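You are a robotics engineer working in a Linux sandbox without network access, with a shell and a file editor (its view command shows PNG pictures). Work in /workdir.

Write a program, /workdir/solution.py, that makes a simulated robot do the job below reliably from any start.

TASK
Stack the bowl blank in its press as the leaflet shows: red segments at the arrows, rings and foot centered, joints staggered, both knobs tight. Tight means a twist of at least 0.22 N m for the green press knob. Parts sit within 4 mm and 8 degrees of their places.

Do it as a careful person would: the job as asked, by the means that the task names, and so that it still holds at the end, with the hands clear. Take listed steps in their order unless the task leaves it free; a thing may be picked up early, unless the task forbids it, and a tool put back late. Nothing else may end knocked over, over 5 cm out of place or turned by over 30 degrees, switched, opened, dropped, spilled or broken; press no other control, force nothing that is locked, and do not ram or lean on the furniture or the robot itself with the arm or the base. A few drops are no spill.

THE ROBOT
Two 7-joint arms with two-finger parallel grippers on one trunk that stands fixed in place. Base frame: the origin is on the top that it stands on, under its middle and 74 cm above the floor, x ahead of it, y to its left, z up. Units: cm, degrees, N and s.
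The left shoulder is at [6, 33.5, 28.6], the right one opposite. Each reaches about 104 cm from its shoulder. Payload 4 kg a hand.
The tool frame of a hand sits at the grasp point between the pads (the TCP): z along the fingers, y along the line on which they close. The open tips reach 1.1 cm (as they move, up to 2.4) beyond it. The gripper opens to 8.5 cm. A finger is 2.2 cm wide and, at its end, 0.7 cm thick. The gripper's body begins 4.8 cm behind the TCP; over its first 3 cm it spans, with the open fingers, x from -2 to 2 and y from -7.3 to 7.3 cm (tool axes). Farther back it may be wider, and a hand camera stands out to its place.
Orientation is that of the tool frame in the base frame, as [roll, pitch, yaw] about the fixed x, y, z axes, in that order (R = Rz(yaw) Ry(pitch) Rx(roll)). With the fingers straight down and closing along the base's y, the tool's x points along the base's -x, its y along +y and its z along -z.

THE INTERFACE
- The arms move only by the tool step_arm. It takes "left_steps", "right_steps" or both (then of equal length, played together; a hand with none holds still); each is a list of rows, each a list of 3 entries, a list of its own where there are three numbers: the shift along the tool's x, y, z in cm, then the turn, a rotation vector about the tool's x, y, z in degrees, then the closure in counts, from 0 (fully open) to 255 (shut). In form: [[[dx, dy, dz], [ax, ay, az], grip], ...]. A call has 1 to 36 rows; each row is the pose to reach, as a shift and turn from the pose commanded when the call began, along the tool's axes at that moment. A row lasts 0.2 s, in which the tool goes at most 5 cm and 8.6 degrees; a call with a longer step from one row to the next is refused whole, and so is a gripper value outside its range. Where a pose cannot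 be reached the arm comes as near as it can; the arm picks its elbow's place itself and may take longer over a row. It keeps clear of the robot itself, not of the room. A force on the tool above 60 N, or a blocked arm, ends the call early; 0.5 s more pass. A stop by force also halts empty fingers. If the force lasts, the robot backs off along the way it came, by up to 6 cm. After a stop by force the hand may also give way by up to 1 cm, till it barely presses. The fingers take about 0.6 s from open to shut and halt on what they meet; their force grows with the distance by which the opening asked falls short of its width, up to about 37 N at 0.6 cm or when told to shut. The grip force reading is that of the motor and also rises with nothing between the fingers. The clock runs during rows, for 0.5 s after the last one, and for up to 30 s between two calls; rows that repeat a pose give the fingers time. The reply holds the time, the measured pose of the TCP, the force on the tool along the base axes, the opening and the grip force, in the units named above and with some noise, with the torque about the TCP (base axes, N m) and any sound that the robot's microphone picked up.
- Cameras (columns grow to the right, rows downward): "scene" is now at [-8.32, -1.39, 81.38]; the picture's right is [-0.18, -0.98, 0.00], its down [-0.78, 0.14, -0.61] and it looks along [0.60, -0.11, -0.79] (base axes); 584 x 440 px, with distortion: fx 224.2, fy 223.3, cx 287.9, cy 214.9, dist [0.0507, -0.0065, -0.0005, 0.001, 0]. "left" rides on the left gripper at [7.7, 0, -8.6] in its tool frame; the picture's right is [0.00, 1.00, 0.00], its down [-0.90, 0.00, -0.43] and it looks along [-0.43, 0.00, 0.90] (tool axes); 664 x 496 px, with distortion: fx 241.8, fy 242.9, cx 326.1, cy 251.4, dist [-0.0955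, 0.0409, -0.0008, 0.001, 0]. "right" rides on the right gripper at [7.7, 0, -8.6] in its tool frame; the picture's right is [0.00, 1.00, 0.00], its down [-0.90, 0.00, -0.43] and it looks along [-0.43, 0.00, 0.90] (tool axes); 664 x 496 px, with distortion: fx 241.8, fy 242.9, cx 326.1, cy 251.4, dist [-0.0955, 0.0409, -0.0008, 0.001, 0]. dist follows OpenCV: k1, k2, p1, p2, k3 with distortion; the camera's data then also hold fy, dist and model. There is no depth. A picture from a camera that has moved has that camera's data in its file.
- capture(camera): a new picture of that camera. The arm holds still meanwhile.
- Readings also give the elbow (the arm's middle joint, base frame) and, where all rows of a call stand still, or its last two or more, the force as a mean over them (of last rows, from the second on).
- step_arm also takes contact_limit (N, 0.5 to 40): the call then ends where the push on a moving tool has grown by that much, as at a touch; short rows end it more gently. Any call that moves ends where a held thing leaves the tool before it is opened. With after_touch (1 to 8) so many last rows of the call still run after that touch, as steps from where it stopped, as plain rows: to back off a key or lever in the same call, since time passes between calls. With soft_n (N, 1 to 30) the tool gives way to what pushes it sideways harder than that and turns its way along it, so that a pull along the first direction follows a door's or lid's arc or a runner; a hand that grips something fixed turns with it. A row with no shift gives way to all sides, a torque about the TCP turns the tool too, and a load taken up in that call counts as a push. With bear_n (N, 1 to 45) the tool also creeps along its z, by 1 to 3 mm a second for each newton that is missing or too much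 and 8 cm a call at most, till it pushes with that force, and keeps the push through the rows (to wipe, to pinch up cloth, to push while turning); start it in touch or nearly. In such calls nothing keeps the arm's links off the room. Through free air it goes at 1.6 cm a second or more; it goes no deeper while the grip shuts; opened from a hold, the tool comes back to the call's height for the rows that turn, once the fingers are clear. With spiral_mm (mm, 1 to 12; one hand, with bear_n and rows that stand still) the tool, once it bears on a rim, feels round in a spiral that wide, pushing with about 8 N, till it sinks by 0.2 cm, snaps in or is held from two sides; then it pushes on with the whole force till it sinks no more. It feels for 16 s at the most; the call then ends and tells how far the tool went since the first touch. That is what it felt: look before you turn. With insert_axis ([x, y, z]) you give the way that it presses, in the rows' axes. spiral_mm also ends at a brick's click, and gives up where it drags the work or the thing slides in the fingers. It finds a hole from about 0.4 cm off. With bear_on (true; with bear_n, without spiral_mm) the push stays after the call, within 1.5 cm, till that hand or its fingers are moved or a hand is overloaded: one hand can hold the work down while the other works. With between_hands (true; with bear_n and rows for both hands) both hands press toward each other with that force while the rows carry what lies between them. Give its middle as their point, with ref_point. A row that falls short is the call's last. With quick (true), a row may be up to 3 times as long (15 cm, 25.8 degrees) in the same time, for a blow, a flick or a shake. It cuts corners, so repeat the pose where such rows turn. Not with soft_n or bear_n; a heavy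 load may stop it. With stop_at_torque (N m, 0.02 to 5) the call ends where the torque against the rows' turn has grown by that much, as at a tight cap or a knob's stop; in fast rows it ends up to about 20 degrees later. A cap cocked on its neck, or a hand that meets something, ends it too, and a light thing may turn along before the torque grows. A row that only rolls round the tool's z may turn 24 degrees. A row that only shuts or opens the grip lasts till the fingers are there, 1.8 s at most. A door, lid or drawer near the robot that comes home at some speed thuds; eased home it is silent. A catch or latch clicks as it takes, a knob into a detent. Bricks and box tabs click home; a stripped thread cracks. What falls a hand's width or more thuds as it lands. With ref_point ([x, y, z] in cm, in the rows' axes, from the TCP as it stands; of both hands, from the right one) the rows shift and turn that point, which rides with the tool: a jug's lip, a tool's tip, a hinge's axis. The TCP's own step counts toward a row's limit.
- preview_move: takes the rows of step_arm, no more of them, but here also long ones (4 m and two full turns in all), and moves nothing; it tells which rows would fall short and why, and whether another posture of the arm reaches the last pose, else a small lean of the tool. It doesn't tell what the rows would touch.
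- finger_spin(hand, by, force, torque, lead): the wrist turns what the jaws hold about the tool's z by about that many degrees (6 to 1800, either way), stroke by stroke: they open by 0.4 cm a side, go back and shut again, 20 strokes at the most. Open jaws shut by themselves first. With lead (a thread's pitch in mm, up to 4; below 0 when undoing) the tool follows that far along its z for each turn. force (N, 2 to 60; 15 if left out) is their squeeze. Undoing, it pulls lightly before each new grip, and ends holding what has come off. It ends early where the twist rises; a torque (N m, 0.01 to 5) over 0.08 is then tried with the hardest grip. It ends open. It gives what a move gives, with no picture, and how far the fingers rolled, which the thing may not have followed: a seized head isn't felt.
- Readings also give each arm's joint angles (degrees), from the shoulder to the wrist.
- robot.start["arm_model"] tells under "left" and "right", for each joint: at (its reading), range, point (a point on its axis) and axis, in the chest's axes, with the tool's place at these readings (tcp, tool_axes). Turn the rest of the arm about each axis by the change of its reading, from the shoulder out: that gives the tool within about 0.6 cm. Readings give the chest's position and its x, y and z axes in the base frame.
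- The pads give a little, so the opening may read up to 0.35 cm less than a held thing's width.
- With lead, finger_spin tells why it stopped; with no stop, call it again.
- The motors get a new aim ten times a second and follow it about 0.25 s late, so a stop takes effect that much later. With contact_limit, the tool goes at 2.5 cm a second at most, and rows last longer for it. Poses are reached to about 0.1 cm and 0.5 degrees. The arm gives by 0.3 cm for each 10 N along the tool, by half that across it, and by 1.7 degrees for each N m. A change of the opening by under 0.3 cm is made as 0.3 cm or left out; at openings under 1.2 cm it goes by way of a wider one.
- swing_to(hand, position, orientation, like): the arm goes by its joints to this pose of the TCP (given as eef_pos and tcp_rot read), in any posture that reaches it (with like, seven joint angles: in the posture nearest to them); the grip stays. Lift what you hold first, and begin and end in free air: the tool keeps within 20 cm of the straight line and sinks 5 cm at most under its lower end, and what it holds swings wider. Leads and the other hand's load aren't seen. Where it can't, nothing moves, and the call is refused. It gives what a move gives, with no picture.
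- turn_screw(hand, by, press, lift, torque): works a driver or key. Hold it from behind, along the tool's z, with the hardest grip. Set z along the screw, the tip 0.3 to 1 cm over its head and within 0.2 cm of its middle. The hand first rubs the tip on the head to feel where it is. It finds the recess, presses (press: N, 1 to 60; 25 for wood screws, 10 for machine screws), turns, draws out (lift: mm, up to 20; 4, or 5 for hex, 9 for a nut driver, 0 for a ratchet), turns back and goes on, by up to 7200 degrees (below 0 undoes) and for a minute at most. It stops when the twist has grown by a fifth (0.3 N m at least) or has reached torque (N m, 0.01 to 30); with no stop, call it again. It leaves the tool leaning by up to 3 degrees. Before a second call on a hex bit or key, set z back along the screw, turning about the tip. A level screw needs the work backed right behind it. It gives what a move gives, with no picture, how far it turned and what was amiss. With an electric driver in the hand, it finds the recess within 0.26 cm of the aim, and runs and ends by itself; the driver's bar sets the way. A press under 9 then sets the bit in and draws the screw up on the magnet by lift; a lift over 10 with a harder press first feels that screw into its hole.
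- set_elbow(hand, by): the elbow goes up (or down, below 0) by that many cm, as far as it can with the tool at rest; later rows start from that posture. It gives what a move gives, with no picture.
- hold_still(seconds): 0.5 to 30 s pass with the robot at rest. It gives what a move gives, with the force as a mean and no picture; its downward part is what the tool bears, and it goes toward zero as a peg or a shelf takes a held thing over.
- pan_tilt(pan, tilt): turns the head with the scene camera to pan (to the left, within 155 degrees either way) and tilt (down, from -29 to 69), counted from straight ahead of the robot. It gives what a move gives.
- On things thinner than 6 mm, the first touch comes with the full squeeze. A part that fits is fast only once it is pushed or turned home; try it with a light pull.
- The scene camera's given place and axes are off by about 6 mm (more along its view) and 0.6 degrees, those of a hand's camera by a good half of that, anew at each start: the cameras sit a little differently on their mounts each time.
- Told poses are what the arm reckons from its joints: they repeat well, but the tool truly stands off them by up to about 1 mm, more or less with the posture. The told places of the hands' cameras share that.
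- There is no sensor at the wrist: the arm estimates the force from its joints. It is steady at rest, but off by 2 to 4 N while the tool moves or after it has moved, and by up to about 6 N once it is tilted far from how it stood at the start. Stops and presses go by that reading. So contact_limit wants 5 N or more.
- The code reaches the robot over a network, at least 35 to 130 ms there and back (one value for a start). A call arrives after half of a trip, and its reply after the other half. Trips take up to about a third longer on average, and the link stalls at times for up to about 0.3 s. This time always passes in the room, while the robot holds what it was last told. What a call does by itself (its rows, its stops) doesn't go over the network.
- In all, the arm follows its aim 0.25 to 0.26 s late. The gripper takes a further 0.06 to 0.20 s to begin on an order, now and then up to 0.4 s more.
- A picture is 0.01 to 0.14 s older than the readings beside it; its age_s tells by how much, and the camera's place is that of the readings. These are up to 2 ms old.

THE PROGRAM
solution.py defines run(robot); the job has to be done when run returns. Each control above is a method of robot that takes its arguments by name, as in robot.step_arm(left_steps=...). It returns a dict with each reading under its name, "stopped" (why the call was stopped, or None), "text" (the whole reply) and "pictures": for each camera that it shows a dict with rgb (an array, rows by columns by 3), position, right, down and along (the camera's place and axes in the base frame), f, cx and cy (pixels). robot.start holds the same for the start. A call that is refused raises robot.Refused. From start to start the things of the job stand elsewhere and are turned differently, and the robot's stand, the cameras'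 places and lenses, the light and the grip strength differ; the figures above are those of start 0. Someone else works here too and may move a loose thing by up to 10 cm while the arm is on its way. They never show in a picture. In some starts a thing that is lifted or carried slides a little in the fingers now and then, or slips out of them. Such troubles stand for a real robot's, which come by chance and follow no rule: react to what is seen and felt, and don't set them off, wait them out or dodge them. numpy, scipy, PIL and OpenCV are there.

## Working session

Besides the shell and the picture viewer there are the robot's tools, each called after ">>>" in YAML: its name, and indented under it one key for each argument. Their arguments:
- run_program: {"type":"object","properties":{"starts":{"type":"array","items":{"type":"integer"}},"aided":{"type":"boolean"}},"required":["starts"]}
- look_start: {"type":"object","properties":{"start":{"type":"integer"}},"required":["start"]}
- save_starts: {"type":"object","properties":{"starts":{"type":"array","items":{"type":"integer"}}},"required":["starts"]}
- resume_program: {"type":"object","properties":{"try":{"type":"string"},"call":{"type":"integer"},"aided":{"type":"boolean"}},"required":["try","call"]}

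Start 0 reads:
time: 0.0
left_eef_pos: [43.92, 13.47, 32.77]
left_tcp_rot: [-179.9, 0.0, -180.0]
left_contact_force: [0.0, 0.0, 0.0]
left_ft_torque: [0.0, 0.0, 0.0]
left_width: 8.53
left_gripper_force: 0.0
left_joint angles: [-0.9, 20.6, -40.5, 82.6, 13.3, 81.6, 140.3]
left_elbow: [20.38, 33.92, 68.11]
right_eef_pos: [49.87, -33.57, 24.43]
right_tcp_rot: [-180.0, 0.0, -180.0]
right_contact_force: [0.0, 0.0, 0.0]
right_ft_torque: [0.0, 0.0, 0.0]
right_width: 8.53
right_gripper_force: 0.0
right_joint angles: [-22.8, 24.3, -31.8, 91.6, 13.6, 67.9, 168.1]
right_elbow: [21.41, -40.21, 67.07]
chest position: [-0.02, -0.0, 28.59]
chest axes: [[1.0, 0.0, 0.0], [0.0, 1.0, 0.0], [0.0, 0.0, 1.0]]
head pan, tilt: [-10.2, 52.6]
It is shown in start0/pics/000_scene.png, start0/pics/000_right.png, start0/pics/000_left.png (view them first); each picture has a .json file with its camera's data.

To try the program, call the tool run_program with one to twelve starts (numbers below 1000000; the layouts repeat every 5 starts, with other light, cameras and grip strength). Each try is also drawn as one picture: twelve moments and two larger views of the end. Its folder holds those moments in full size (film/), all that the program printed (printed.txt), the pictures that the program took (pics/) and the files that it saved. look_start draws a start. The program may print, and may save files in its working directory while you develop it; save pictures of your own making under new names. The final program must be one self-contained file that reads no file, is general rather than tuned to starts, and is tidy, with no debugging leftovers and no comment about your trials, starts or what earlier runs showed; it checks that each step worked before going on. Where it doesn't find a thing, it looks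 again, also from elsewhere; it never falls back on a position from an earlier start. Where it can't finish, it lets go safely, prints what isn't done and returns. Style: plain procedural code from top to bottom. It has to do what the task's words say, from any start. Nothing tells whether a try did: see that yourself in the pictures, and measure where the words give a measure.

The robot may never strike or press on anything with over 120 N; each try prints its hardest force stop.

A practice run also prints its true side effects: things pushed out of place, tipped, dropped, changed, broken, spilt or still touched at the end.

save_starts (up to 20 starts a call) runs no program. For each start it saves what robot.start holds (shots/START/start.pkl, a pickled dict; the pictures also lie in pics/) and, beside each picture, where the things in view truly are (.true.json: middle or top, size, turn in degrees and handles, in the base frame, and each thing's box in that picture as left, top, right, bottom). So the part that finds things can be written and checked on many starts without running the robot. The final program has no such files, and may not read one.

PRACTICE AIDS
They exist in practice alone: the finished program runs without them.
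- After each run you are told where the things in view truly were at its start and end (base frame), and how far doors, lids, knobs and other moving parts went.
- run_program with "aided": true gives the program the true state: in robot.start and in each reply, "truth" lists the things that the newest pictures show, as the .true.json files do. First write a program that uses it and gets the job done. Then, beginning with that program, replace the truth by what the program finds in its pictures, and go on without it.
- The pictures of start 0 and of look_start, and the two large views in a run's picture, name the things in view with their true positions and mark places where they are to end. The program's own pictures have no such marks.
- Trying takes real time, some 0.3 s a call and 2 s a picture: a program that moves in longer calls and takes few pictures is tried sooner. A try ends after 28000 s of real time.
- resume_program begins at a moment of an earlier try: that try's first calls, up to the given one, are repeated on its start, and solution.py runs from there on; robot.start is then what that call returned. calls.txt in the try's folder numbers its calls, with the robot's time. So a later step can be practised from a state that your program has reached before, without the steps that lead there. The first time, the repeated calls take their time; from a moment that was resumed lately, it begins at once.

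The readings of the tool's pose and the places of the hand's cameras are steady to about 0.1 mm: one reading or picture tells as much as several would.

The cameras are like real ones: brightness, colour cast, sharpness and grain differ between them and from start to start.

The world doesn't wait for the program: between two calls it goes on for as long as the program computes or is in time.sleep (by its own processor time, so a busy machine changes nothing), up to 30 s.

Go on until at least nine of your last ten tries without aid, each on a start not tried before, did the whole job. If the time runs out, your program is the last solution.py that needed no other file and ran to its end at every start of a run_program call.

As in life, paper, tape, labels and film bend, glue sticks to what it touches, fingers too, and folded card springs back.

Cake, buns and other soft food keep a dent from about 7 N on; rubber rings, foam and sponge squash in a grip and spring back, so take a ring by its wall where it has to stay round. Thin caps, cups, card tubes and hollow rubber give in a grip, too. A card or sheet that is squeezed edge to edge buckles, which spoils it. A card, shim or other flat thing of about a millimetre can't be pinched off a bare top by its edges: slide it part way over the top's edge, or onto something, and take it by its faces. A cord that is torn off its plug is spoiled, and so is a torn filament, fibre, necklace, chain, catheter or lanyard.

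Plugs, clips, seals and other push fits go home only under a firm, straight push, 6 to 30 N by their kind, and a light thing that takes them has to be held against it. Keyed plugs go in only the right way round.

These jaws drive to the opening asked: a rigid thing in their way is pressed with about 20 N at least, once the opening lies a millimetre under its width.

```bash
cd /workdir; ls -laR . | head -100; for f in start0/pics/*.json; do echo $f; cat $f; echo; done
```

```text
.:
total 16
drwxr-xr-x  4 agent agent 4096 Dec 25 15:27 .
drwxr-xr-x 22 root  root  4096 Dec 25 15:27 ..
drwxr-xr-x  2 agent agent 4096 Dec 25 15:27 pics
drwxr-xr-x  3 agent agent 4096 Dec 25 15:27 start0

./pics:
total 8
drwxr-xr-x 2 agent agent 4096 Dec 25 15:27 .
drwxr-xr-x 4 agent agent 4096 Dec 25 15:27 ..

./start0:
total 12
drwxr-xr-x 3 agent agent 4096 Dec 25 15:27 .
drwxr-xr-x 4 agent agent 4096 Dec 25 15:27 ..
drwxr-xr-x 2 agent agent 4096 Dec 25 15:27 pics

./start0/pics:
total 1428
drwxr-xr-x 2 agent agent   4096 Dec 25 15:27 .
drwxr-xr-x 3 agent agent   4096 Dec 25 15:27 ..
-rw-r--r-- 1 agent agent    271 Jan  1  1970 000_left.json
-rw-r--r-- 1 agent agent 551533 Jan  1  1970 000_left.png
-rw-r--r-- 1 agent agent    269 Jan  1  1970 000_right.json
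-rw-r--r-- 1 agent agent 458255 Jan  1  1970 000_right.png
-rw-r--r-- 1 agent agent    274 Jan  1  1970 000_scene.json
-rw-r--r-- 1 agent agent 427140 Jan  1  1970 000_scene.png
start0/pics/000_left.json
{"position": [36.24, 13.53, 41.34], "right": [-0.0004, 1.0, -0.0014], "down": [0.9029, 0.0008, 0.4298], "along": [0.4298, -0.0011, -0.9029], "f": 241.8, "cx": 326.1, "cy": 251.4, "fy": 242.9, "dist": [-0.0955, 0.0409, -0.0008, 0.001, 0], "model": "radial", "age_s": 0.04}
start0/pics/000_right.json
{"position": [42.2, -33.51, 33.05], "right": [0.0001, 1.0, -0.0006], "down": [0.903, 0.0002, 0.4296], "along": [0.4296, -0.0006, -0.903], "f": 241.8, "cx": 326.1, "cy": 251.4, "fy": 242.9, "dist": [-0.0955, 0.0409, -0.0008, 0.001, 0], "model": "radial", "age_s": 0.051}
start0/pics/000_scene.json
{"position": [-8.32, -1.39, 81.38], "right": [-0.1777, -0.9841, 0.0], "down": [-0.7822, 0.1413, -0.6068], "along": [0.5972, -0.1079, -0.7948], "f": 224.2, "cx": 287.9, "cy": 214.9, "fy": 223.3, "dist": [0.0507, -0.0065, -0.0005, 0.001, 0], "model": "radial", "age_s": 0.042}
```

View /workdir/start0/pics/000_scene.png

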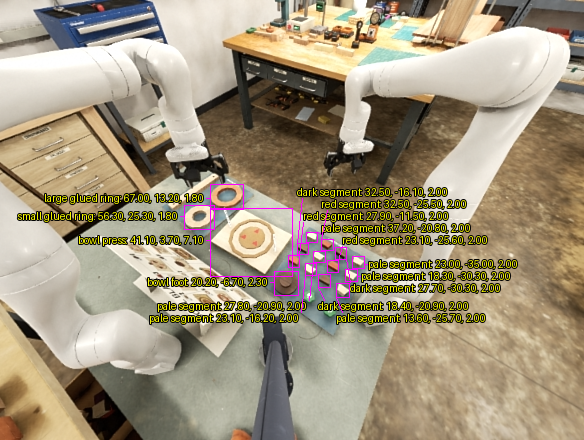

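View /workdir/start0/pics/000_right.png

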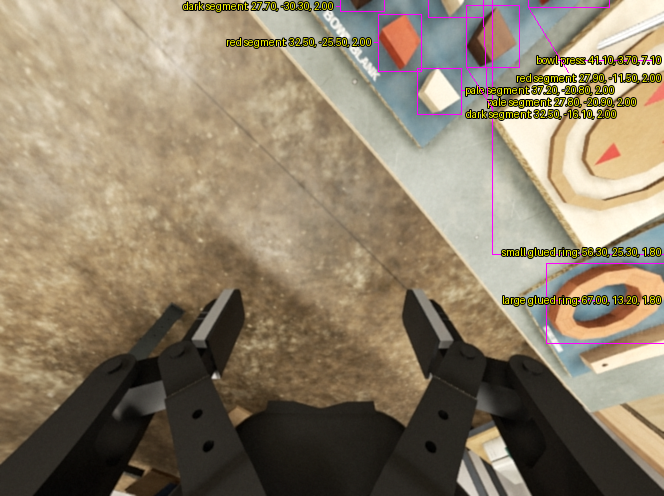

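View /workdir/start0/pics/000_left.png

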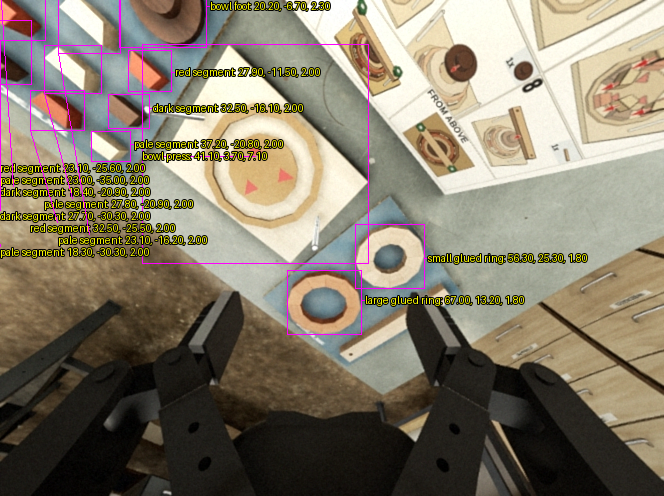

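>>> save_starts:
  starts: [0,1,2,3,4,5,6,7,8,9,10,11,12,13,14,15,16,17,18,19]

```text
shots/0: start.pkl, pics/000_scene.true.json, pics/000_right.true.json, pics/000_left.true.json
shots/1: start.pkl, pics/000_scene.true.json, pics/000_right.true.json, pics/000_left.true.json
shots/2: start.pkl, pics/000_scene.true.json, pics/000_right.true.json, pics/000_left.true.json
shots/3: start.pkl, pics/000_scene.true.json, pics/000_right.true.json, pics/000_left.true.json
shots/4: start.pkl, pics/000_scene.true.json, pics/000_right.true.json, pics/000_left.true.json
start 5: the simulator could not run this start; take another
shots/6: start.pkl, pics/000_scene.true.json, pics/000_right.true.json, pics/000_left.true.json
shots/7: start.pkl, pics/000_scene.true.json, pics/000_right.true.json, pics/000_left.true.json
shots/8: start.pkl, pics/000_scene.true.json, pics/000_right.true.json, pics/000_left.true.json
shots/9: start.pkl, pics/000_scene.true.json, pics/000_right.true.json, pics/000_left.true.json
shots/10: start.pkl, pics/000_scene.true.json, pics/000_right.true.json, pics/000_left.true.json
shots/11: start.pkl, pics/000_scene.true.json, pics/000_right.true.json, pics/000_left.true.json
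shots/12: start.pkl, pics/000_scene.true.json, pics/000_right.true.json, pics/000_left.true.json
shots/13: start.pkl, pics/000_scene.true.json, pics/000_right.true.json, pics/000_left.true.json
shots/14: start.pkl, pics/000_scene.true.json, pics/000_right.true.json, pics/000_left.true.json
start 15: the simulator could not run this start; take another
start 16: the simulator could not run this start; take another
shots/17: start.pkl, pics/000_scene.true.json, pics/000_right.true.json, pics/000_left.true.json
shots/18: start.pkl, pics/000_scene.true.json, pics/000_right.true.json, pics/000_left.true.json
shots/19: start.pkl, pics/000_scene.true.json, pics/000_right.true.json, pics/000_left.true.json
```

```bash
cd /workdir; ls -R shots | head -40; ls pics | head; nproc; free -g; python3 -c "import cv2, scipy, numpy, sys; print(cv2.__version__, scipy.__version__, numpy.__version__, sys.version)"; pip list 2>/dev/null
```

```text
shots:
0
1
10
11
12
13
14
17
18
19
2
3
4
6
7
8
9

shots/0:
pics
start.pkl

shots/0/pics:
000_left.json
000_left.png
000_left.true.json
000_right.json
000_right.png
000_right.true.json
000_scene.json
000_scene.png
000_scene.true.json

shots/1:
pics
start.pkl

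shots/1/pics:
000_left.json
2
               total        used        free      shared  buff/cache   available
Mem:               3           0           3           0           0           3
Swap:              0           0           0
4.12.0 1.16.1 2.3.5 3.13.15 (main, Aug  5 2026, 12:25:43) [GCC 15.3.0]
```

```bash
cd /workdir; cat shots/0/pics/000_scene.true.json; echo; cat shots/0/pics/000_left.true.json; echo; python3 -c "
import pickle
s=pickle.load(open('shots/0/start.pkl','rb'))
for k,v in s.items():
    if k=='pictures':
        for c,p in v.items(): print(c,{a:(b if a!='rgb' else b.shape) for a,b in p.items()})
    else: print(k,':',v)
"
```

```text
{"time_s": 0.0, "things": [{"name": "bowl press", "centre": [41.1, 3.7, 7.1], "size": [27.0, 20.0, 14.1], "yaw": 48.0, "tilt": 0, "foot_top_z": [0.0, 14.1], "box": [210, 208, 292, 276]}, {"name": "red segment", "centre": [23.1, -25.6, 2.0], "size": [2.4, 4.1, 2.2], "yaw": 135.0, "tilt": 0, "foot_top_z": [0.9, 3.1], "box": [327, 260, 338, 272]}, {"name": "pale segment", "centre": [23.0, -35.0, 2.0], "size": [2.4, 4.1, 2.2], "yaw": -42.0, "tilt": 0, "foot_top_z": [0.9, 3.1], "box": [352, 256, 364, 268]}, {"name": "dark segment", "centre": [18.4, -20.9, 2.0], "size": [2.4, 4.1, 2.2], "yaw": 139.0, "tilt": 0, "foot_top_z": [0.9, 3.1], "box": [318, 274, 330, 287]}, {"name": "pale segment", "centre": [37.2, -20.8, 2.0], "size": [2.4, 4.1, 2.2], "yaw": 138.0, "tilt": 0, "foot_top_z": [0.9, 3.1], "box": [306, 232, 317, 242]}, {"name": "red segment", "centre": [27.9, -11.5, 2.0], "size": [2.4, 4.1, 2.2], "yaw": 136.0, "tilt": 0, "foot_top_z": [0.9, 3.1], "box": [288, 255, 299, 267]}, {"name": "pale segment", "centre": [27.8, -20.9, 2.0], "size": [2.4, 4.1, 2.2], "yaw": -47.0, "tilt": 0, "foot_top_z": [0.9, 3.1], "box": [313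, 251, 325, 262]}, {"name": "dark segment", "centre": [27.7, -30.3, 2.0], "size": [2.4, 4.1, 2.2], "yaw": 131.0, "tilt": 0, "foot_top_z": [0.9, 3.1], "box": [335, 247, 346, 259]}, {"name": "pale segment", "centre": [13.6, -25.7, 2.0], "size": [2.4, 4.1, 2.2], "yaw": -49.0, "tilt": 0, "foot_top_z": [0.9, 3.1], "box": [336, 283, 349, 297]}, {"name": "red segment", "centre": [32.5, -25.5, 2.0], "size": [2.4, 4.1, 2.2], "yaw": -47.0, "tilt": 0, "foot_top_z": [0.9, 3.1], "box": [321, 239, 333, 250]}, {"name": "pale segment", "centre": [23.1, -16.2, 2.0], "size": [2.4, 4.1, 2.2], "yaw": -44.0, "tilt": 0, "foot_top_z": [0.9, 3.1], "box": [305, 263, 316, 275]}, {"name": "dark segment", "centre": [32.5, -16.1, 2.0], "size": [2.4, 4.1, 2.2], "yaw": 138.0, "tilt": 0, "foot_top_z": [0.9, 3.1], "box": [297, 243, 308, 254]}, {"name": "pale segment", "centre": [18.3, -30.3, 2.0], "size": [2.4, 4.1, 2.2], "yaw": -41.0, "tilt": 0, "foot_top_z": [0.9, 3.1], "box": [345, 269, 357, 281]}, {"name": "large glued ring", "centre": [67.0, 13.2, 1.8], "size": [14.4, 14.4, 1.8], "yaw": 42.0, "tilt": 0, "foot_top_z": [0.9, 2.7], "box": [210, 184, 243, 209]}, {"name": "small glued ring", "centre": [56.3, 25.3, 1.8], "size": [12.0, 12.0, 1.8], "yaw": 52.0, "tilt": 0, "foot_top_z": [0.9, 2.7], "box": [184, 205, 214, 229]}, {"name": "bowl foot", "centre": [20.2, -6.7, 2.3], "size": [8.8, 8.8, 2.8], "yaw": 45.0, "tilt": 0, "foot_top_z": [0.9, 3.7], "box": [274, 271, 298, 295]}]}
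{"time_s": 0.0, "things": [{"name": "bowl press", "centre": [41.1, 3.7, 7.1], "size": [27.0, 20.0, 14.1], "yaw": 48.0, "tilt": 0, "foot_top_z": [0.0, 14.1], "box": [142, 44, 368, 263]}, {"name": "red segment", "centre": [23.1, -25.6, 2.0], "size": [2.4, 4.1, 2.2], "yaw": 135.0, "tilt": 0, "foot_top_z": [0.9, 3.1], "box": [-55, -46, 45, 40]}, {"name": "pale segment", "centre": [23.0, -35.0, 2.0], "size": [2.4, 4.1, 2.2], "yaw": -42.0, "tilt": 0, "foot_top_z": [0.9, 3.1], "box": [-140, -51, -67, 21]}, {"name": "dark segment", "centre": [18.4, -20.9, 2.0], "size": [2.4, 4.1, 2.2], "yaw": 139.0, "tilt": 0, "foot_top_z": [0.9, 3.1], "box": [-32, -77, 58, -14]}, {"name": "pale segment", "centre": [37.2, -20.8, 2.0], "size": [2.4, 4.1, 2.2], "yaw": 138.0, "tilt": 0, "foot_top_z": [0.9, 3.1], "box": [91, 131, 130, 161]}, {"name": "red segment", "centre": [27.9, -11.5, 2.0], "size": [2.4, 4.1, 2.2], "yaw": 136.0, "tilt": 0, "foot_top_z": [0.9, 3.1], "box": [128, 50, 171, 91]}, {"name": "pale segment", "centre": [27.8, -20.9, 2.0], "size": [2.4, 4.1, 2.2], "yaw": -47.0, "tilt": 0, "foot_top_z": [0.9, 3.1], "box": [44, 45, 101, 93]}, {"name": "dark segment", "centre": [27.7, -30.3, 2.0], "size": [2.4, 4.1, 2.2], "yaw": 131.0, "tilt": 0, "foot_top_z": [0.9, 3.1], "box": [-58, 20, 31, 84]}, {"name": "pale segment", "centre": [13.6, -25.7, 2.0], "size": [2.4, 4.1, 2.2], "yaw": -49.0, "tilt": 0, "foot_top_z": [0.9, 3.1]}, {"name": "red segment", "centre": [32.5, -25.5, 2.0], "size": [2.4, 4.1, 2.2], "yaw": -47.0, "tilt": 0, "foot_top_z": [0.9, 3.1], "box": [30, 90, 84, 130]}, {"name": "pale segment", "centre": [23.1, -16.2, 2.0], "size": [2.4, 4.1, 2.2], "yaw": -44.0, "tilt": 0, "foot_top_z": [0.9, 3.1], "box": [58, -10, 120, 53]}, {"name": "dark segment", "centre": [32.5, -16.1, 2.0],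 "size": [2.4, 4.1, 2.2], "yaw": 138.0, "tilt": 0, "foot_top_z": [0.9, 3.1], "box": [108, 94, 149, 128]}, {"name": "pale segment", "centre": [18.3, -30.3, 2.0], "size": [2.4, 4.1, 2.2], "yaw": -41.0, "tilt": 0, "foot_top_z": [0.9, 3.1], "box": [-174, -127, -64, -40]}, {"name": "large glued ring", "centre": [67.0, 13.2, 1.8], "size": [14.4, 14.4, 1.8], "yaw": 42.0, "tilt": 0, "foot_top_z": [0.9, 2.7], "box": [287, 270, 361, 334]}, {"name": "small glued ring", "centre": [56.3, 25.3, 1.8], "size": [12.0, 12.0, 1.8], "yaw": 52.0, "tilt": 0, "foot_top_z": [0.9, 2.7], "box": [355, 224, 424, 288]}, {"name": "bowl foot", "centre": [20.2, -6.7, 2.3], "size": [8.8, 8.8, 2.8], "yaw": 45.0, "tilt": 0, "foot_top_z": [0.9, 3.7], "box": [119, -40, 206, 47]}]}
stopped : None
text : time: 0.0
left_eef_pos: [43.92, 13.47, 32.77]
left_tcp_rot: [-179.9, 0.0, -180.0]
left_contact_force: [0.0, 0.0, 0.0]
left_ft_torque: [0.0, 0.0, 0.0]
left_width: 8.53
left_gripper_force: 0.0
left_joint angles: [-0.9, 20.6, -40.5, 82.6, 13.3, 81.6, 140.3]
left_elbow: [20.38, 33.92, 68.11]
right_eef_pos: [49.87, -33.57, 24.43]
right_tcp_rot: [-180.0, 0.0, -180.0]
right_contact_force: [0.0, 0.0, 0.0]
right_ft_torque: [0.0, 0.0, 0.0]
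right_width: 8.53
right_gripper_force: 0.0
right_joint angles: [-22.8, 24.3, -31.8, 91.6, 13.6, 67.9, 168.1]
right_elbow: [21.41, -40.21, 67.07]
chest position: [-0.02, -0.0, 28.59]
chest axes: [[1.0, 0.0, 0.0], [0.0, 1.0, 0.0], [0.0, 0.0, 1.0]]
head pan, tilt: [-10.2, 52.6]
time : 0.0
left_eef_pos : [43.92, 13.47, 32.77]
left_tcp_rot : [-179.9, 0.0, -180.0]
left_contact_force : [0.0, 0.0, 0.0]
left_ft_torque : [0.0, 0.0, 0.0]
left_width : 8.53
left_gripper_force : 0.0
left_joint angles : [-0.9, 20.6, -40.5, 82.6, 13.3, 81.6, 140.3]
left_elbow : [20.38, 33.92, 68.11]
right_eef_pos : [49.87, -33.57, 24.43]
right_tcp_rot : [-180.0, 0.0, -180.0]
right_contact_force : [0.0, 0.0, 0.0]
right_ft_torque : [0.0, 0.0, 0.0]
right_width : 8.53
right_gripper_force : 0.0
right_joint angles : [-22.8, 24.3, -31.8, 91.6, 13.6, 67.9, 168.1]
right_elbow : [21.41, -40.21, 67.07]
chest position : [-0.02, -0.0, 28.59]
chest axes : [[1.0, 0.0, 0.0], [0.0, 1.0, 0.0], [0.0, 0.0, 1.0]]
head pan, tilt : [-10.2, 52.6]
scene {'position': array([-8.32, -1.39, 81.38]), 'right': array([-0.1777, -0.9841,  0.    ]), 'down': array([-0.7822,  0.1413, -0.6068]), 'along': array([ 0.5972, -0.1079, -0.7948]), 'f': 224.2, 'cx': 287.9, 'cy': 214.9, 'fy': 223.3, 'dist': array([ 0.0507, -0.0065, -0.0005,  0.001 ,  0.    ]), 'model': 'radial', 'age_s': 0.042, 'rgb': (440, 584, 3)}
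right {'position': array([ 42.2 , -33.51,  33.05]), 'right': array([ 1.e-04,  1.e+00, -6.e-04]), 'down': array([9.030e-01, 2.000e-04, 4.296e-01]), 'along': array([ 4.296e-01, -6.000e-04, -9.030e-01]), 'f': 241.8, 'cx': 326.1, 'cy': 251.4, 'fy': 242.9, 'dist': array([-0.0955,  0.0409, -0.0008,  0.001 ,  0.    ]), 'model': 'radial', 'age_s': 0.051, 'rgb': (496, 664, 3)}
left {'position': array([36.24, 13.53, 41.34]), 'right': array([-4.0e-04,  1.0e+00, -1.4e-03]), 'down': array([9.029e-01, 8.000e-04, 4.298e-01]), 'along': array([ 0.4298, -0.0011, -0.9029]), 'f': 241.8, 'cx': 326.1, 'cy': 251.4, 'fy': 242.9, 'dist': array([-0.0955,  0.0409, -0.0008,  0.001 ,  0.    ]), 'model': 'radial', 'age_s': 0.04, 'rgb': (496, 664, 3)}
arm_model : {'left': {'at': [-0.89, 20.61, -40.53, 82.59, 13.33, 81.63, 140.27], 'range': [[-175.0, 175.0], [-126.0, 126.0], [-175.0, 175.0], [2.0, 145.0], [-175.0, 175.0], [-117.0, 117.0], [-175.0, 175.0]], 'point': [[6.0, 33.0, -12.83], [5.99, 33.54, 0.0], [13.39, 34.29, 19.7], [20.41, 33.91, 39.53], [35.88, 20.23, 36.67], [43.93, 13.52, 35.13], [43.93, 13.49, 18.39]], 'axis': [[0.0, 0.0, -1.0], [-0.0154, 0.9999, 0.0], [0.3519, 0.0054, 0.936], [0.5965, 0.7693, -0.2287], [0.7607, -0.6328, -0.1446], [0.6395, 0.7688, -0.0005], [0.0004, -0.001, -1.0]], 'slides': [False, False, False, False, False, False, False], 'tcp': [43.93, 13.47, 4.18], 'tool_axes': [[-1.0, 0.0004, -0.0004], [0.0004, 1.0, -0.001], [0.0004, -0.001, -1.0]]}, 'right': {'at': [-22.78, 24.32, -31.78, 91.65, 13.57, 67.9, 168.11], 'range': [[-175.0, 175.0], [-126.0, 126.0], [-175.0, 175.0], [2.0, 145.0], [-175.0, 175.0], [-117.0, 117.0], [-175.0, 175.0]], 'point': [[6.0, -33.0, -12.83], [5.79, -33.5, 0.0], [13.53, -37.44, 19.18], [21.45, -40.17, 38.49], [40.28, -35.59, 30.78], [49.88, -33.56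, 26.8], [49.88, -33.55, 10.06]], 'axis': [[0.0, 0.0, 1.0], [0.3872, 0.922, 0.0], [-0.3796, 0.1594, -0.9113], [-0.1134, 0.9696, 0.2169], [-0.9069, -0.1902, 0.3761], [-0.2055, 0.9787, -0.0006], [-0.0003, 0.0005, 1.0]], 'slides': [False, False, False, False, False, False, False], 'tcp': [49.88, -33.56, -4.15], 'tool_axes': [[-1.0, 0.0005, -0.0003], [0.0005, 1.0, -0.0005], [0.0003, -0.0005, -1.0]]}}
```

```bash
cd /workdir; mkdir -p v; python3 -c "
import cv2,numpy as np
ims=[cv2.imread(f'shots/{i}/pics/000_scene.png') for i in (0,1,2,3,4,6)]
cv2.imwrite('v/a.png',np.vstack([np.hstack(ims[:3]),np.hstack(ims[3:])]))
ims=[cv2.imread(f'shots/{i}/pics/000_left.png') for i in (0,1,2,3,4,6)]
cv2.imwrite('v/b.png',np.vstack([np.hstack(ims[:3]),np.hstack(ims[3:])]))
ims=[cv2.imread(f'shots/{i}/pics/000_right.png') for i in (0,1,2,3,4,6)]
cv2.imwrite('v/c.png',np.vstack([np.hstack(ims[:3]),np.hstack(ims[3:])]))
"
```

```text
(no output)
```

View /workdir/v/a.png

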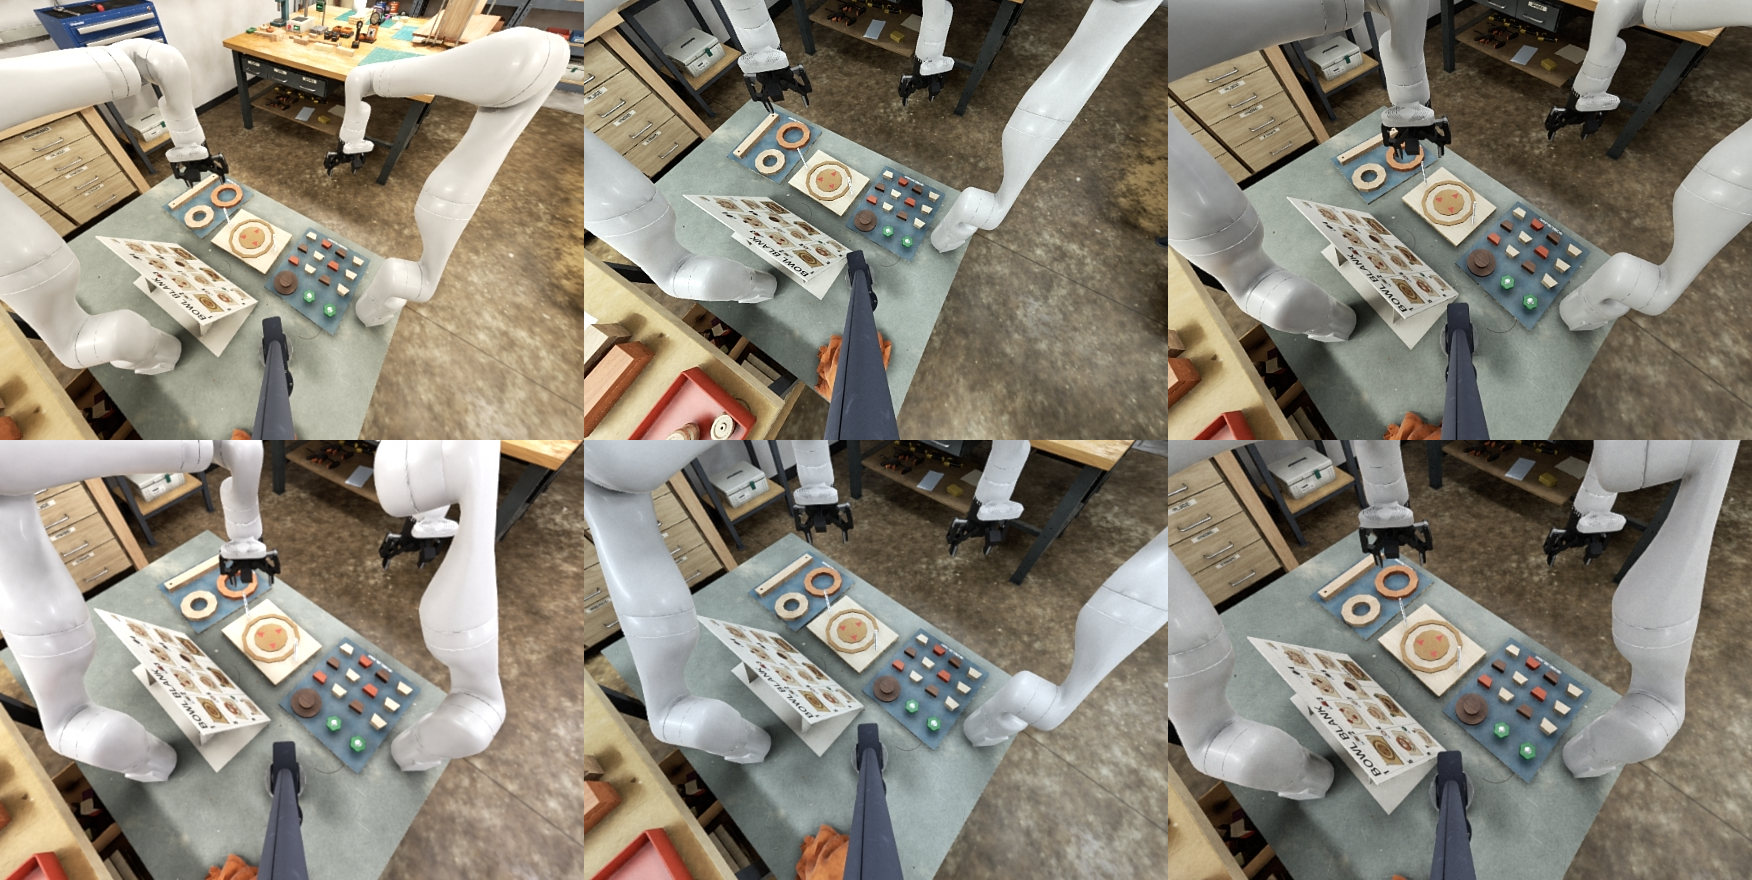

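View /workdir/v/b.png

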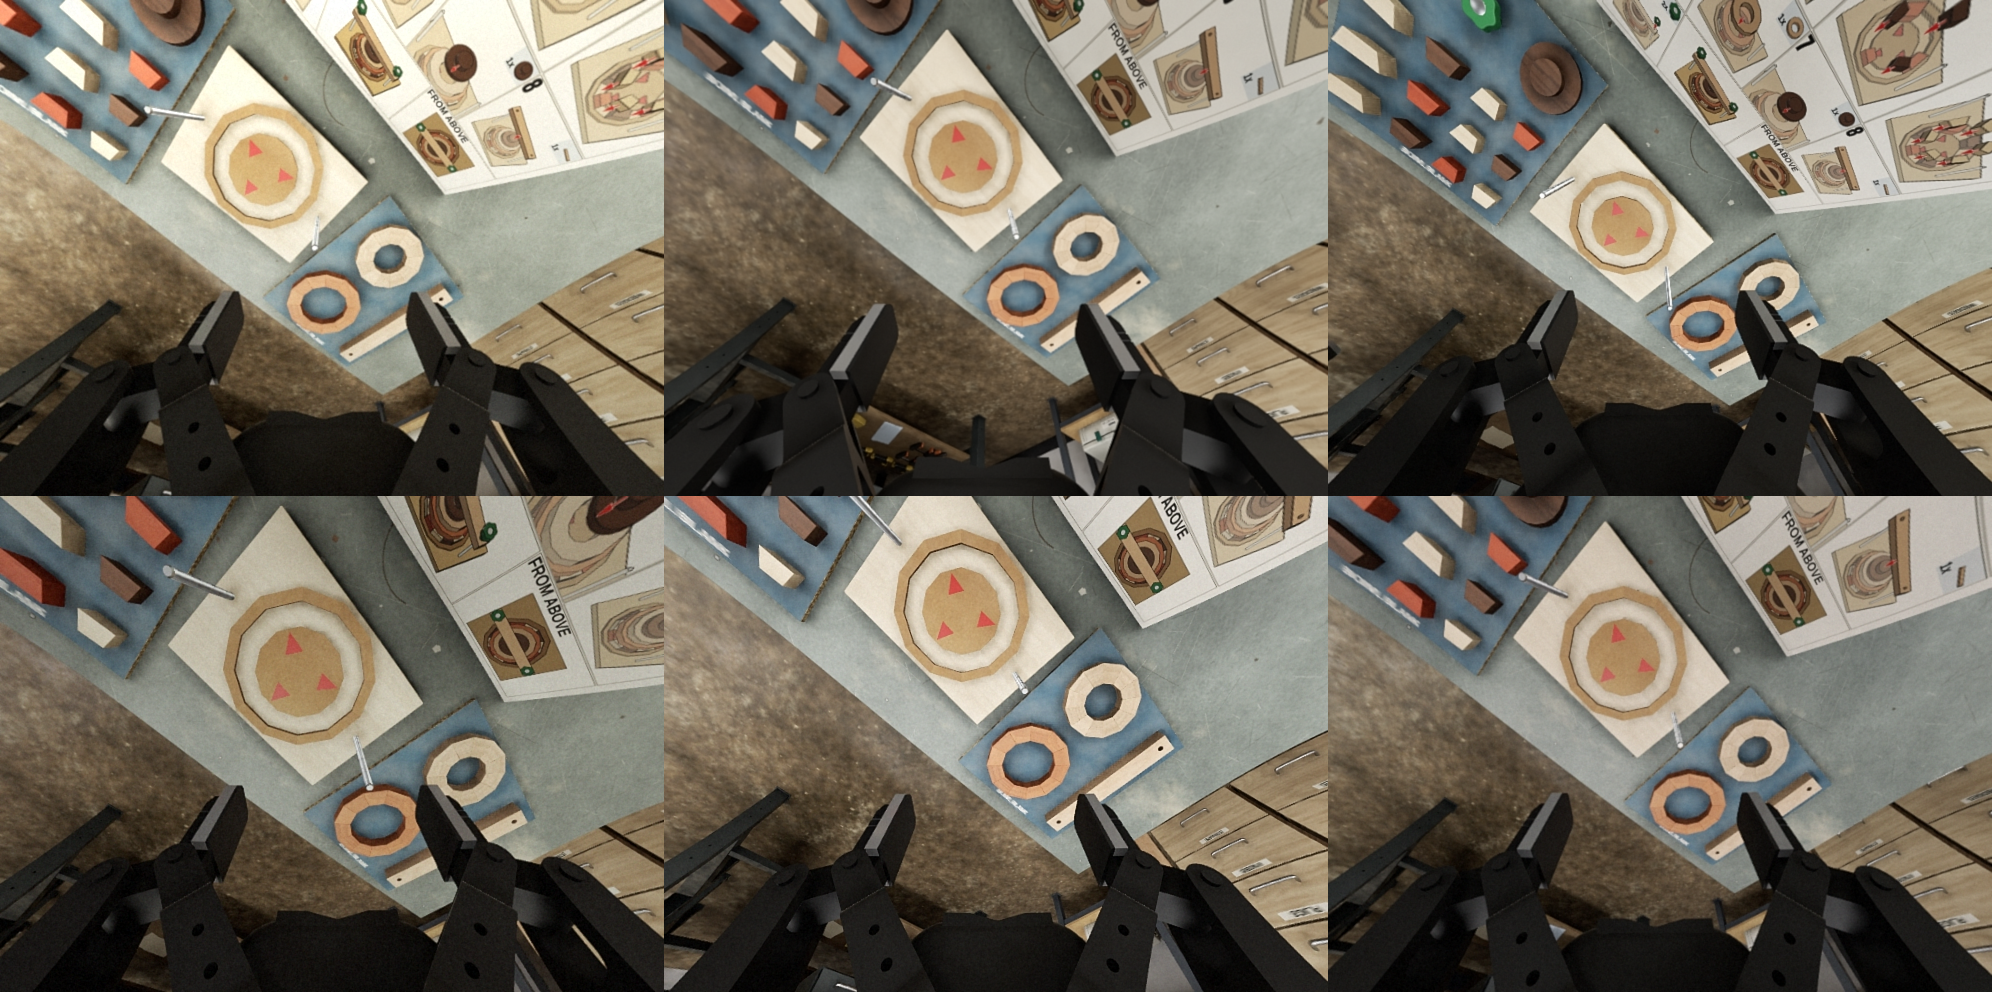

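```bash
cd /workdir; python3 -c "
import json,pickle,glob
for i in (0,1,2,3,4,6,7,8,9,10,11,12,13,14,17,18,19):
    s=pickle.load(open(f'shots/{i}/start.pkl','rb'))
    T={}
    for c in ('scene','left','right'):
        for t in json.load(open(f'shots/{i}/pics/000_{c}.true.json'))['things']:
            T[(t['name'],tuple(t['centre']))]=t
    print('== start',i,s['left_eef_pos'],s['left_tcp_rot'],s['right_eef_pos'],s['right_tcp_rot'],s['head pan, tilt'],s['chest position'],s['pictures']['scene']['position'], s['pictures']['scene']['f'],s['pictures']['left']['f'],s['pictures']['left']['rgb'].shape, s['pictures']['right']['f'], s['arm_model']['left']['point'][1])
    for t in T.values():
        if 'segment' not in t['name'] or i<3: print('   ',t['name'],t['centre'],t['size'],t['yaw'],t['foot_top_z'],[k for k in t if k not in('name','centre','size','yaw','tilt','foot_top_z','box')])
"
```

```text
== start 0 [43.92, 13.47, 32.77] [-179.9, 0.0, -180.0] [49.87, -33.57, 24.43] [-180.0, 0.0, -180.0] [-10.2, 52.6] [-0.02, -0.0, 28.59] [-8.32 -1.39 81.38] 224.2 241.8 (496, 664, 3) 241.8 [5.99, 33.54, 0.0]
    bowl press [41.1, 3.7, 7.1] [27.0, 20.0, 14.1] 48.0 [0.0, 14.1] []
    red segment [23.1, -25.6, 2.0] [2.4, 4.1, 2.2] 135.0 [0.9, 3.1] []
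    pale segment [23.0, -35.0, 2.0] [2.4, 4.1, 2.2] -42.0 [0.9, 3.1] []
    dark segment [18.4, -20.9, 2.0] [2.4, 4.1, 2.2] 139.0 [0.9, 3.1] []
    pale segment [37.2, -20.8, 2.0] [2.4, 4.1, 2.2] 138.0 [0.9, 3.1] []
    red segment [27.9, -11.5, 2.0] [2.4, 4.1, 2.2] 136.0 [0.9, 3.1] []
    pale segment [27.8, -20.9, 2.0] [2.4, 4.1, 2.2] -47.0 [0.9, 3.1] []
    dark segment [27.7, -30.3, 2.0] [2.4, 4.1, 2.2] 131.0 [0.9, 3.1] []
    pale segment [13.6, -25.7, 2.0] [2.4, 4.1, 2.2] -49.0 [0.9, 3.1] []
    red segment [32.5, -25.5, 2.0] [2.4, 4.1, 2.2] -47.0 [0.9, 3.1] []
    pale segment [23.1, -16.2, 2.0] [2.4, 4.1, 2.2] -44.0 [0.9, 3.1] []
    dark segment [32.5, -16.1, 2.0] [2.4, 4.1, 2.2] 138.0 [0.9, 3.1] []
    pale segment [18.3, -30.3, 2.0] [2.4, 4.1, 2.2] -41.0 [0.9, 3.1] []
    large glued ring [67.0, 13.2, 1.8] [14.4, 14.4, 1.8] 42.0 [0.9, 2.7] []
    small glued ring [56.3, 25.3, 1.8] [12.0, 12.0, 1.8] 52.0 [0.9, 2.7] []
    bowl foot [20.2, -6.7, 2.3] [8.8, 8.8, 2.8] 45.0 [0.9, 3.7] []
== start 1 [45.34, 7.58, 35.21] [180.0, 0.0, -180.0] [49.9, -33.55, 24.41] [180.0, 0.0, 179.9] [-14.7, 68.1] [0.01, 0.0, 28.58] [-10.3   -1.51  79.52] 217.8 241.8 (496, 664, 3) 241.8 [6.19, 33.5, 0.0]
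    bowl press [40.8, 3.5, 7.1] [27.0, 20.0, 14.1] 42.0 [0.0, 14.1] []
    red segment [23.0, -25.6, 2.0] [2.4, 4.1, 2.2] 135.0 [0.9, 3.1] []
    pale segment [22.9, -35.0, 2.0] [2.4, 4.1, 2.2] -42.0 [0.9, 3.1] []
    dark segment [18.3, -20.9, 2.0] [2.4, 4.1, 2.2] 139.0 [0.9, 3.1] []
    pale segment [37.1, -20.8, 2.0] [2.4, 4.1, 2.2] 138.0 [0.9, 3.1] []
    red segment [27.8, -11.4, 2.0] [2.4, 4.1, 2.2] 136.0 [0.9, 3.1] []
    pale segment [27.7, -20.8, 2.0] [2.4, 4.1, 2.2] -47.0 [0.9, 3.1] []
    dark segment [27.6, -30.2, 2.0] [2.4, 4.1, 2.2] 131.0 [0.9, 3.1] []
    pale segment [13.6, -25.6, 2.0] [2.4, 4.1, 2.2] -49.0 [0.9, 3.1] []
    red segment [32.4, -25.5, 2.0] [2.4, 4.1, 2.2] -47.0 [0.9, 3.1] []
    pale segment [23.0, -16.2, 2.0] [2.4, 4.1, 2.2] -44.0 [0.9, 3.1] []
    dark segment [32.5, -16.1, 2.0] [2.4, 4.1, 2.2] 138.0 [0.9, 3.1] []
    pale segment [18.2, -30.3, 2.0] [2.4, 4.1, 2.2] -41.0 [0.9, 3.1] []
    large glued ring [67.8, 14.5, 1.8] [14.4, 14.4, 1.8] 47.0 [0.9, 2.7] []
    small glued ring [56.2, 25.6, 1.8] [12.0, 12.0, 1.8] 57.0 [0.9, 2.7] []
    bowl foot [20.1, -6.7, 2.3] [8.8, 8.8, 2.8] 45.0 [0.9, 3.7] []
== start 2 [36.85, 7.2, 33.43] [180.0, 0.0, 179.9] [49.86, -33.51, 24.42] [-180.0, 0.0, -179.9] [-2.6, 59.3] [0.02, 0.02, 28.57] [-8.96 -0.32 80.51] 268.3 241.8 (496, 664, 3) 241.8 [6.24, 33.48, 0.0]
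    bowl press [43.6, 1.6, 7.1] [27.0, 20.0, 14.1] 43.0 [0.0, 14.1] []
    red segment [23.7, -26.7, 2.0] [2.4, 4.1, 2.2] 134.0 [0.9, 3.1] []
    pale segment [23.4, -36.1, 2.0] [2.4, 4.1, 2.2] -44.0 [0.9, 3.1] []
    dark segment [19.1, -22.0, 2.0] [2.4, 4.1, 2.2] 138.0 [0.9, 3.1] []
    pale segment [37.9, -22.3, 2.0] [2.4, 4.1, 2.2] 137.0 [0.9, 3.1] []
    red segment [28.8, -12.7, 2.0] [2.4, 4.1, 2.2] 135.0 [0.9, 3.1] []
    pale segment [28.5, -22.1, 2.0] [2.4, 4.1, 2.2] -48.0 [0.9, 3.1] []
    dark segment [28.2, -31.5, 2.0] [2.4, 4.1, 2.2] 130.0 [0.9, 3.1] []
    pale segment [14.3, -26.6, 2.0] [2.4, 4.1, 2.2] -50.0 [0.9, 3.1] []
    red segment [33.1, -26.9, 2.0] [2.4, 4.1, 2.2] -48.0 [0.9, 3.1] []
    pale segment [23.9, -17.3, 2.0] [2.4, 4.1, 2.2] -46.0 [0.9, 3.1] []
    dark segment [33.4, -17.5, 2.0] [2.4, 4.1, 2.2] 137.0 [0.9, 3.1] []
    pale segment [18.8, -31.4, 2.0] [2.4, 4.1, 2.2] -42.0 [0.9, 3.1] []
    large glued ring [66.5, 18.0, 1.8] [14.4, 14.4, 1.8] 38.0 [0.9, 2.7] []
    small glued ring [56.5, 30.6, 1.8] [12.0, 12.0, 1.8] 48.0 [0.9, 2.7] []
    bowl foot [21.2, -7.8, 2.3] [8.8, 8.8, 2.8] 44.0 [0.9, 3.7] []
== start 3 [45.55, 6.75, 24.74] [180.0, 0.0, 179.9] [49.94, -33.55, 24.74] [180.0, 0.1, -180.0] [-1.9, 59.6] [-0.0, 0.01, 28.58] [-9.   -0.23 80.48] 288.1 241.8 (496, 664, 3) 241.8 [6.18, 33.51, 0.0]
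    bowl press [42.7, 3.2, 7.1] [27.0, 20.0, 14.1] 40.0 [0.0, 14.1] []
    large glued ring [67.2, 15.2, 1.8] [14.4, 14.4, 1.8] 38.0 [0.9, 2.7] []
    small glued ring [57.2, 27.8, 1.8] [12.0, 12.0, 1.8] 48.0 [0.9, 2.7] []
    bowl foot [20.2, -6.7, 2.3] [8.8, 8.8, 2.8] 45.0 [0.9, 3.7] []
== start 4 [53.75, 7.82, 31.35] [-180.0, 0.0, -179.9] [49.27, -31.31, 28.72] [-180.0, 0.0, -180.0] [-3.7, 62.1] [-0.0, -0.01, 28.58] [-9.32 -0.43 80.17] 259.6 241.8 (496, 664, 3) 241.8 [6.13, 33.52, 0.0]
    bowl press [42.7, 3.6, 7.1] [27.0, 20.0, 14.1] 43.0 [0.0, 14.1] []
    large glued ring [66.8, 14.3, 1.8] [14.4, 14.4, 1.8] 45.0 [0.9, 2.7] []
    small glued ring [55.4, 25.7, 1.8] [12.0, 12.0, 1.8] 55.0 [0.9, 2.7] []
    bowl foot [20.2, -6.7, 2.3] [8.8, 8.8, 2.8] 45.0 [0.9, 3.7] []
== start 6 [45.29, 8.08, 31.43] [179.9, 0.1, 179.8] [49.85, -33.5, 24.35] [-180.0, -0.1, -180.0] [-4.3, 59.7] [0.0, -0.0, 28.57] [-9.02 -0.52 80.48] 303.5 241.8 (496, 664, 3) 241.8 [6.18, 33.51, 0.0]
    bowl press [40.8, 3.5, 7.1] [27.0, 20.0, 14.1] 42.0 [0.0, 14.1] []
    large glued ring [67.8, 14.5, 1.8] [14.4, 14.4, 1.8] 47.0 [0.9, 2.7] []
    small glued ring [56.2, 25.6, 1.8] [12.0, 12.0, 1.8] 57.0 [0.9, 2.7] []
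    bowl foot [20.1, -6.7, 2.3] [8.8, 8.8, 2.8] 45.0 [0.9, 3.7] []
== start 7 [53.66, 8.52, 32.13] [-179.9, 0.0, 180.0] [49.89, -33.55, 24.43] [-180.0, 0.0, -180.0] [1.5, 59.3] [-0.01, 0.01, 28.6] [-8.96  0.19 80.51] 278.0 241.8 (496, 664, 3) 241.8 [6.12, 33.52, 0.0]
    bowl press [43.6, 1.6, 7.1] [27.0, 20.0, 14.1] 43.0 [0.0, 14.1] []
    large glued ring [66.5, 18.0, 1.8] [14.4, 14.4, 1.8] 38.0 [0.9, 2.7] []
    small glued ring [56.5, 30.6, 1.8] [12.0, 12.0, 1.8] 48.0 [0.9, 2.7] []
    bowl foot [21.2, -7.8, 2.3] [8.8, 8.8, 2.8] 44.0 [0.9, 3.7] []
== start 8 [53.64, 8.93, 25.18] [179.9, 0.0, -179.9] [49.9, -33.52, 25.18] [180.0, 0.0, -180.0] [-7.2, 60.2] [-0.01, -0.02, 28.59] [-9.13 -0.86 80.4 ] 231.7 241.8 (496, 664, 3) 241.8 [6.1, 33.53, 0.0]
    bowl press [42.7, 3.2, 7.1] [27.0, 20.0, 14.1] 40.0 [0.0, 14.1] []
    large glued ring [67.2, 15.2, 1.8] [14.4, 14.4, 1.8] 38.0 [0.9, 2.7] []
    small glued ring [57.2, 27.8, 1.8] [12.0, 12.0, 1.8] 48.0 [0.9, 2.7] []
    bowl foot [20.2, -6.7, 2.3] [8.8, 8.8, 2.8] 45.0 [0.9, 3.7] []
== start 9 [53.49, 9.58, 26.8] [180.0, 0.0, -179.9] [46.39, -28.21, 34.49] [-179.9, 0.1, -179.8] [7.5, 65.0] [0.01, 0.02, 28.57] [-9.74  0.83 79.84] 228.7 241.8 (496, 664, 3) 241.8 [6.1, 33.53, 0.0]
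    bowl press [42.7, 3.6, 7.1] [27.0, 20.0, 14.1] 43.0 [0.0, 14.1] []
    large glued ring [66.8, 14.3, 1.8] [14.4, 14.4, 1.8] 45.0 [0.9, 2.7] []
    small glued ring [55.4, 25.7, 1.8] [12.0, 12.0, 1.8] 55.0 [0.9, 2.7] []
    bowl foot [20.2, -6.7, 2.3] [8.8, 8.8, 2.8] 45.0 [0.9, 3.7] []
== start 10 [53.79, 7.65, 35.1] [-180.0, 0.0, 180.0] [49.9, -33.5, 24.46] [-180.0, 0.1, 180.0] [-4.6, 58.3] [-0.0, -0.01, 28.58] [-8.86 -0.57 80.63] 232.1 241.8 (496, 664, 3) 241.8 [6.17, 33.51, 0.0]
    bowl press [41.1, 3.7, 7.1] [27.0, 20.0, 14.1] 48.0 [0.0, 14.1] []
    large glued ring [67.0, 13.2, 1.8] [14.4, 14.4, 1.8] 42.0 [0.9, 2.7] []
    small glued ring [56.3, 25.3, 1.8] [12.0, 12.0, 1.8] 52.0 [0.9, 2.7] []
    bowl foot [20.2, -6.7, 2.3] [8.8, 8.8, 2.8] 45.0 [0.9, 3.7] []
== start 11 [36.33, 9.76, 34.72] [-180.0, 0.0, 180.0] [49.92, -33.59, 24.46] [-179.9, 0.1, 179.9] [-11.7, 54.2] [0.0, 0.02, 28.58] [-8.53 -1.55 81.17] 266.0 241.8 (496, 664, 3) 241.8 [6.2, 33.5, 0.0]
    bowl press [40.8, 3.5, 7.1] [27.0, 20.0, 14.1] 42.0 [0.0, 14.1] []
    large glued ring [67.8, 14.5, 1.8] [14.4, 14.4, 1.8] 47.0 [0.9, 2.7] []
    small glued ring [56.2, 25.6, 1.8] [12.0, 12.0, 1.8] 57.0 [0.9, 2.7] []
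    bowl foot [20.1, -6.7, 2.3] [8.8, 8.8, 2.8] 45.0 [0.9, 3.7] []
== start 12 [45.38, 7.41, 35.17] [-180.0, 0.0, 180.0] [49.86, -33.53, 24.43] [180.0, 0.0, 180.0] [-5.8, 59.6] [-0.01, 0.0, 28.57] [-9.04 -0.71 80.48] 267.3 241.8 (496, 664, 3) 241.8 [6.2, 33.5, 0.0]
    bowl press [43.6, 1.6, 7.1] [27.0, 20.0, 14.1] 43.0 [0.0, 14.1] []
    large glued ring [66.5, 18.0, 1.8] [14.4, 14.4, 1.8] 38.0 [0.9, 2.7] []
    small glued ring [56.5, 30.6, 1.8] [12.0, 12.0, 1.8] 48.0 [0.9, 2.7] []
    bowl foot [21.2, -7.8, 2.3] [8.8, 8.8, 2.8] 44.0 [0.9, 3.7] []
== start 13 [36.85, 7.46, 34.91] [179.9, -0.1, 180.0] [49.86, -33.56, 24.43] [180.0, 0.0, -180.0] [-7.6, 59.7] [0.0, -0.01, 28.57] [-9.07 -0.93 80.46] 249.5 241.8 (496, 664, 3) 241.8 [6.26, 33.47, 0.0]
    bowl press [42.7, 3.2, 7.1] [27.0, 20.0, 14.1] 40.0 [0.0, 14.1] []
    large glued ring [67.2, 15.2, 1.8] [14.4, 14.4, 1.8] 38.0 [0.9, 2.7] []
    small glued ring [57.2, 27.8, 1.8] [12.0, 12.0, 1.8] 48.0 [0.9, 2.7] []
    bowl foot [20.2, -6.7, 2.3] [8.8, 8.8, 2.8] 45.0 [0.9, 3.7] []
== start 14 [44.08, 13.03, 34.39] [180.0, 0.1, -179.9] [42.45, -33.88, 29.63] [-180.0, 0.0, 179.9] [-3.6, 60.3] [0.01, -0.0, 28.59] [-9.09 -0.43 80.39] 224.9 241.8 (496, 664, 3) 241.8 [6.04, 33.54, 0.0]
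    bowl press [42.7, 3.6, 7.1] [27.0, 20.0, 14.1] 43.0 [0.0, 14.1] []
    large glued ring [66.8, 14.3, 1.8] [14.4, 14.4, 1.8] 45.0 [0.9, 2.7] []
    small glued ring [55.4, 25.7, 1.8] [12.0, 12.0, 1.8] 55.0 [0.9, 2.7] []
    bowl foot [20.2, -6.7, 2.3] [8.8, 8.8, 2.8] 45.0 [0.9, 3.7] []
== start 17 [44.57, 11.19, 29.97] [-180.0, 0.0, -180.0] [49.92, -33.58, 24.41] [180.0, 0.0, 179.9] [5.6, 60.2] [0.01, 0.0, 28.59] [-9.09  0.68 80.41] 226.8 241.8 (496, 664, 3) 241.8 [6.04, 33.54, 0.0]
    bowl press [43.6, 1.6, 7.1] [27.0, 20.0, 14.1] 43.0 [0.0, 14.1] []
    large glued ring [66.5, 18.0, 1.8] [14.4, 14.4, 1.8] 38.0 [0.9, 2.7] []
    small glued ring [56.5, 30.6, 1.8] [12.0, 12.0, 1.8] 48.0 [0.9, 2.7] []
    bowl foot [21.2, -7.8, 2.3] [8.8, 8.8, 2.8] 44.0 [0.9, 3.7] []
== start 18 [53.63, 8.68, 28.84] [-179.9, 0.0, -180.0] [49.9, -33.53, 24.42] [180.0, 0.0, -180.0] [1.4, 59.6] [-0.0, -0.01, 28.58] [-8.99  0.17 80.47] 218.4 241.8 (496, 664, 3) 241.8 [6.11, 33.53, 0.0]
    bowl press [42.7, 3.2, 7.1] [27.0, 20.0, 14.1] 40.0 [0.0, 14.1] []
    large glued ring [67.2, 15.2, 1.8] [14.4, 14.4, 1.8] 38.0 [0.9, 2.7] []
    small glued ring [57.2, 27.8, 1.8] [12.0, 12.0, 1.8] 48.0 [0.9, 2.7] []
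    bowl foot [20.2, -6.7, 2.3] [8.8, 8.8, 2.8] 45.0 [0.9, 3.7] []
== start 19 [43.95, 13.52, 29.03] [180.0, 0.0, 180.0] [48.11, -25.29, 31.49] [180.0, 0.1, 180.0] [-2.4, 59.8] [-0.0, -0.01, 28.59] [-9.02 -0.3  80.46] 217.7 241.8 (496, 664, 3) 241.8 [6.0, 33.54, 0.0]
    bowl press [42.7, 3.6, 7.1] [27.0, 20.0, 14.1] 43.0 [0.0, 14.1] []
    large glued ring [66.8, 14.3, 1.8] [14.4, 14.4, 1.8] 45.0 [0.9, 2.7] []
    small glued ring [55.4, 25.7, 1.8] [12.0, 12.0, 1.8] 55.0 [0.9, 2.7] []
    bowl foot [20.2, -6.7, 2.3] [8.8, 8.8, 2.8] 45.0 [0.9, 3.7] []
```

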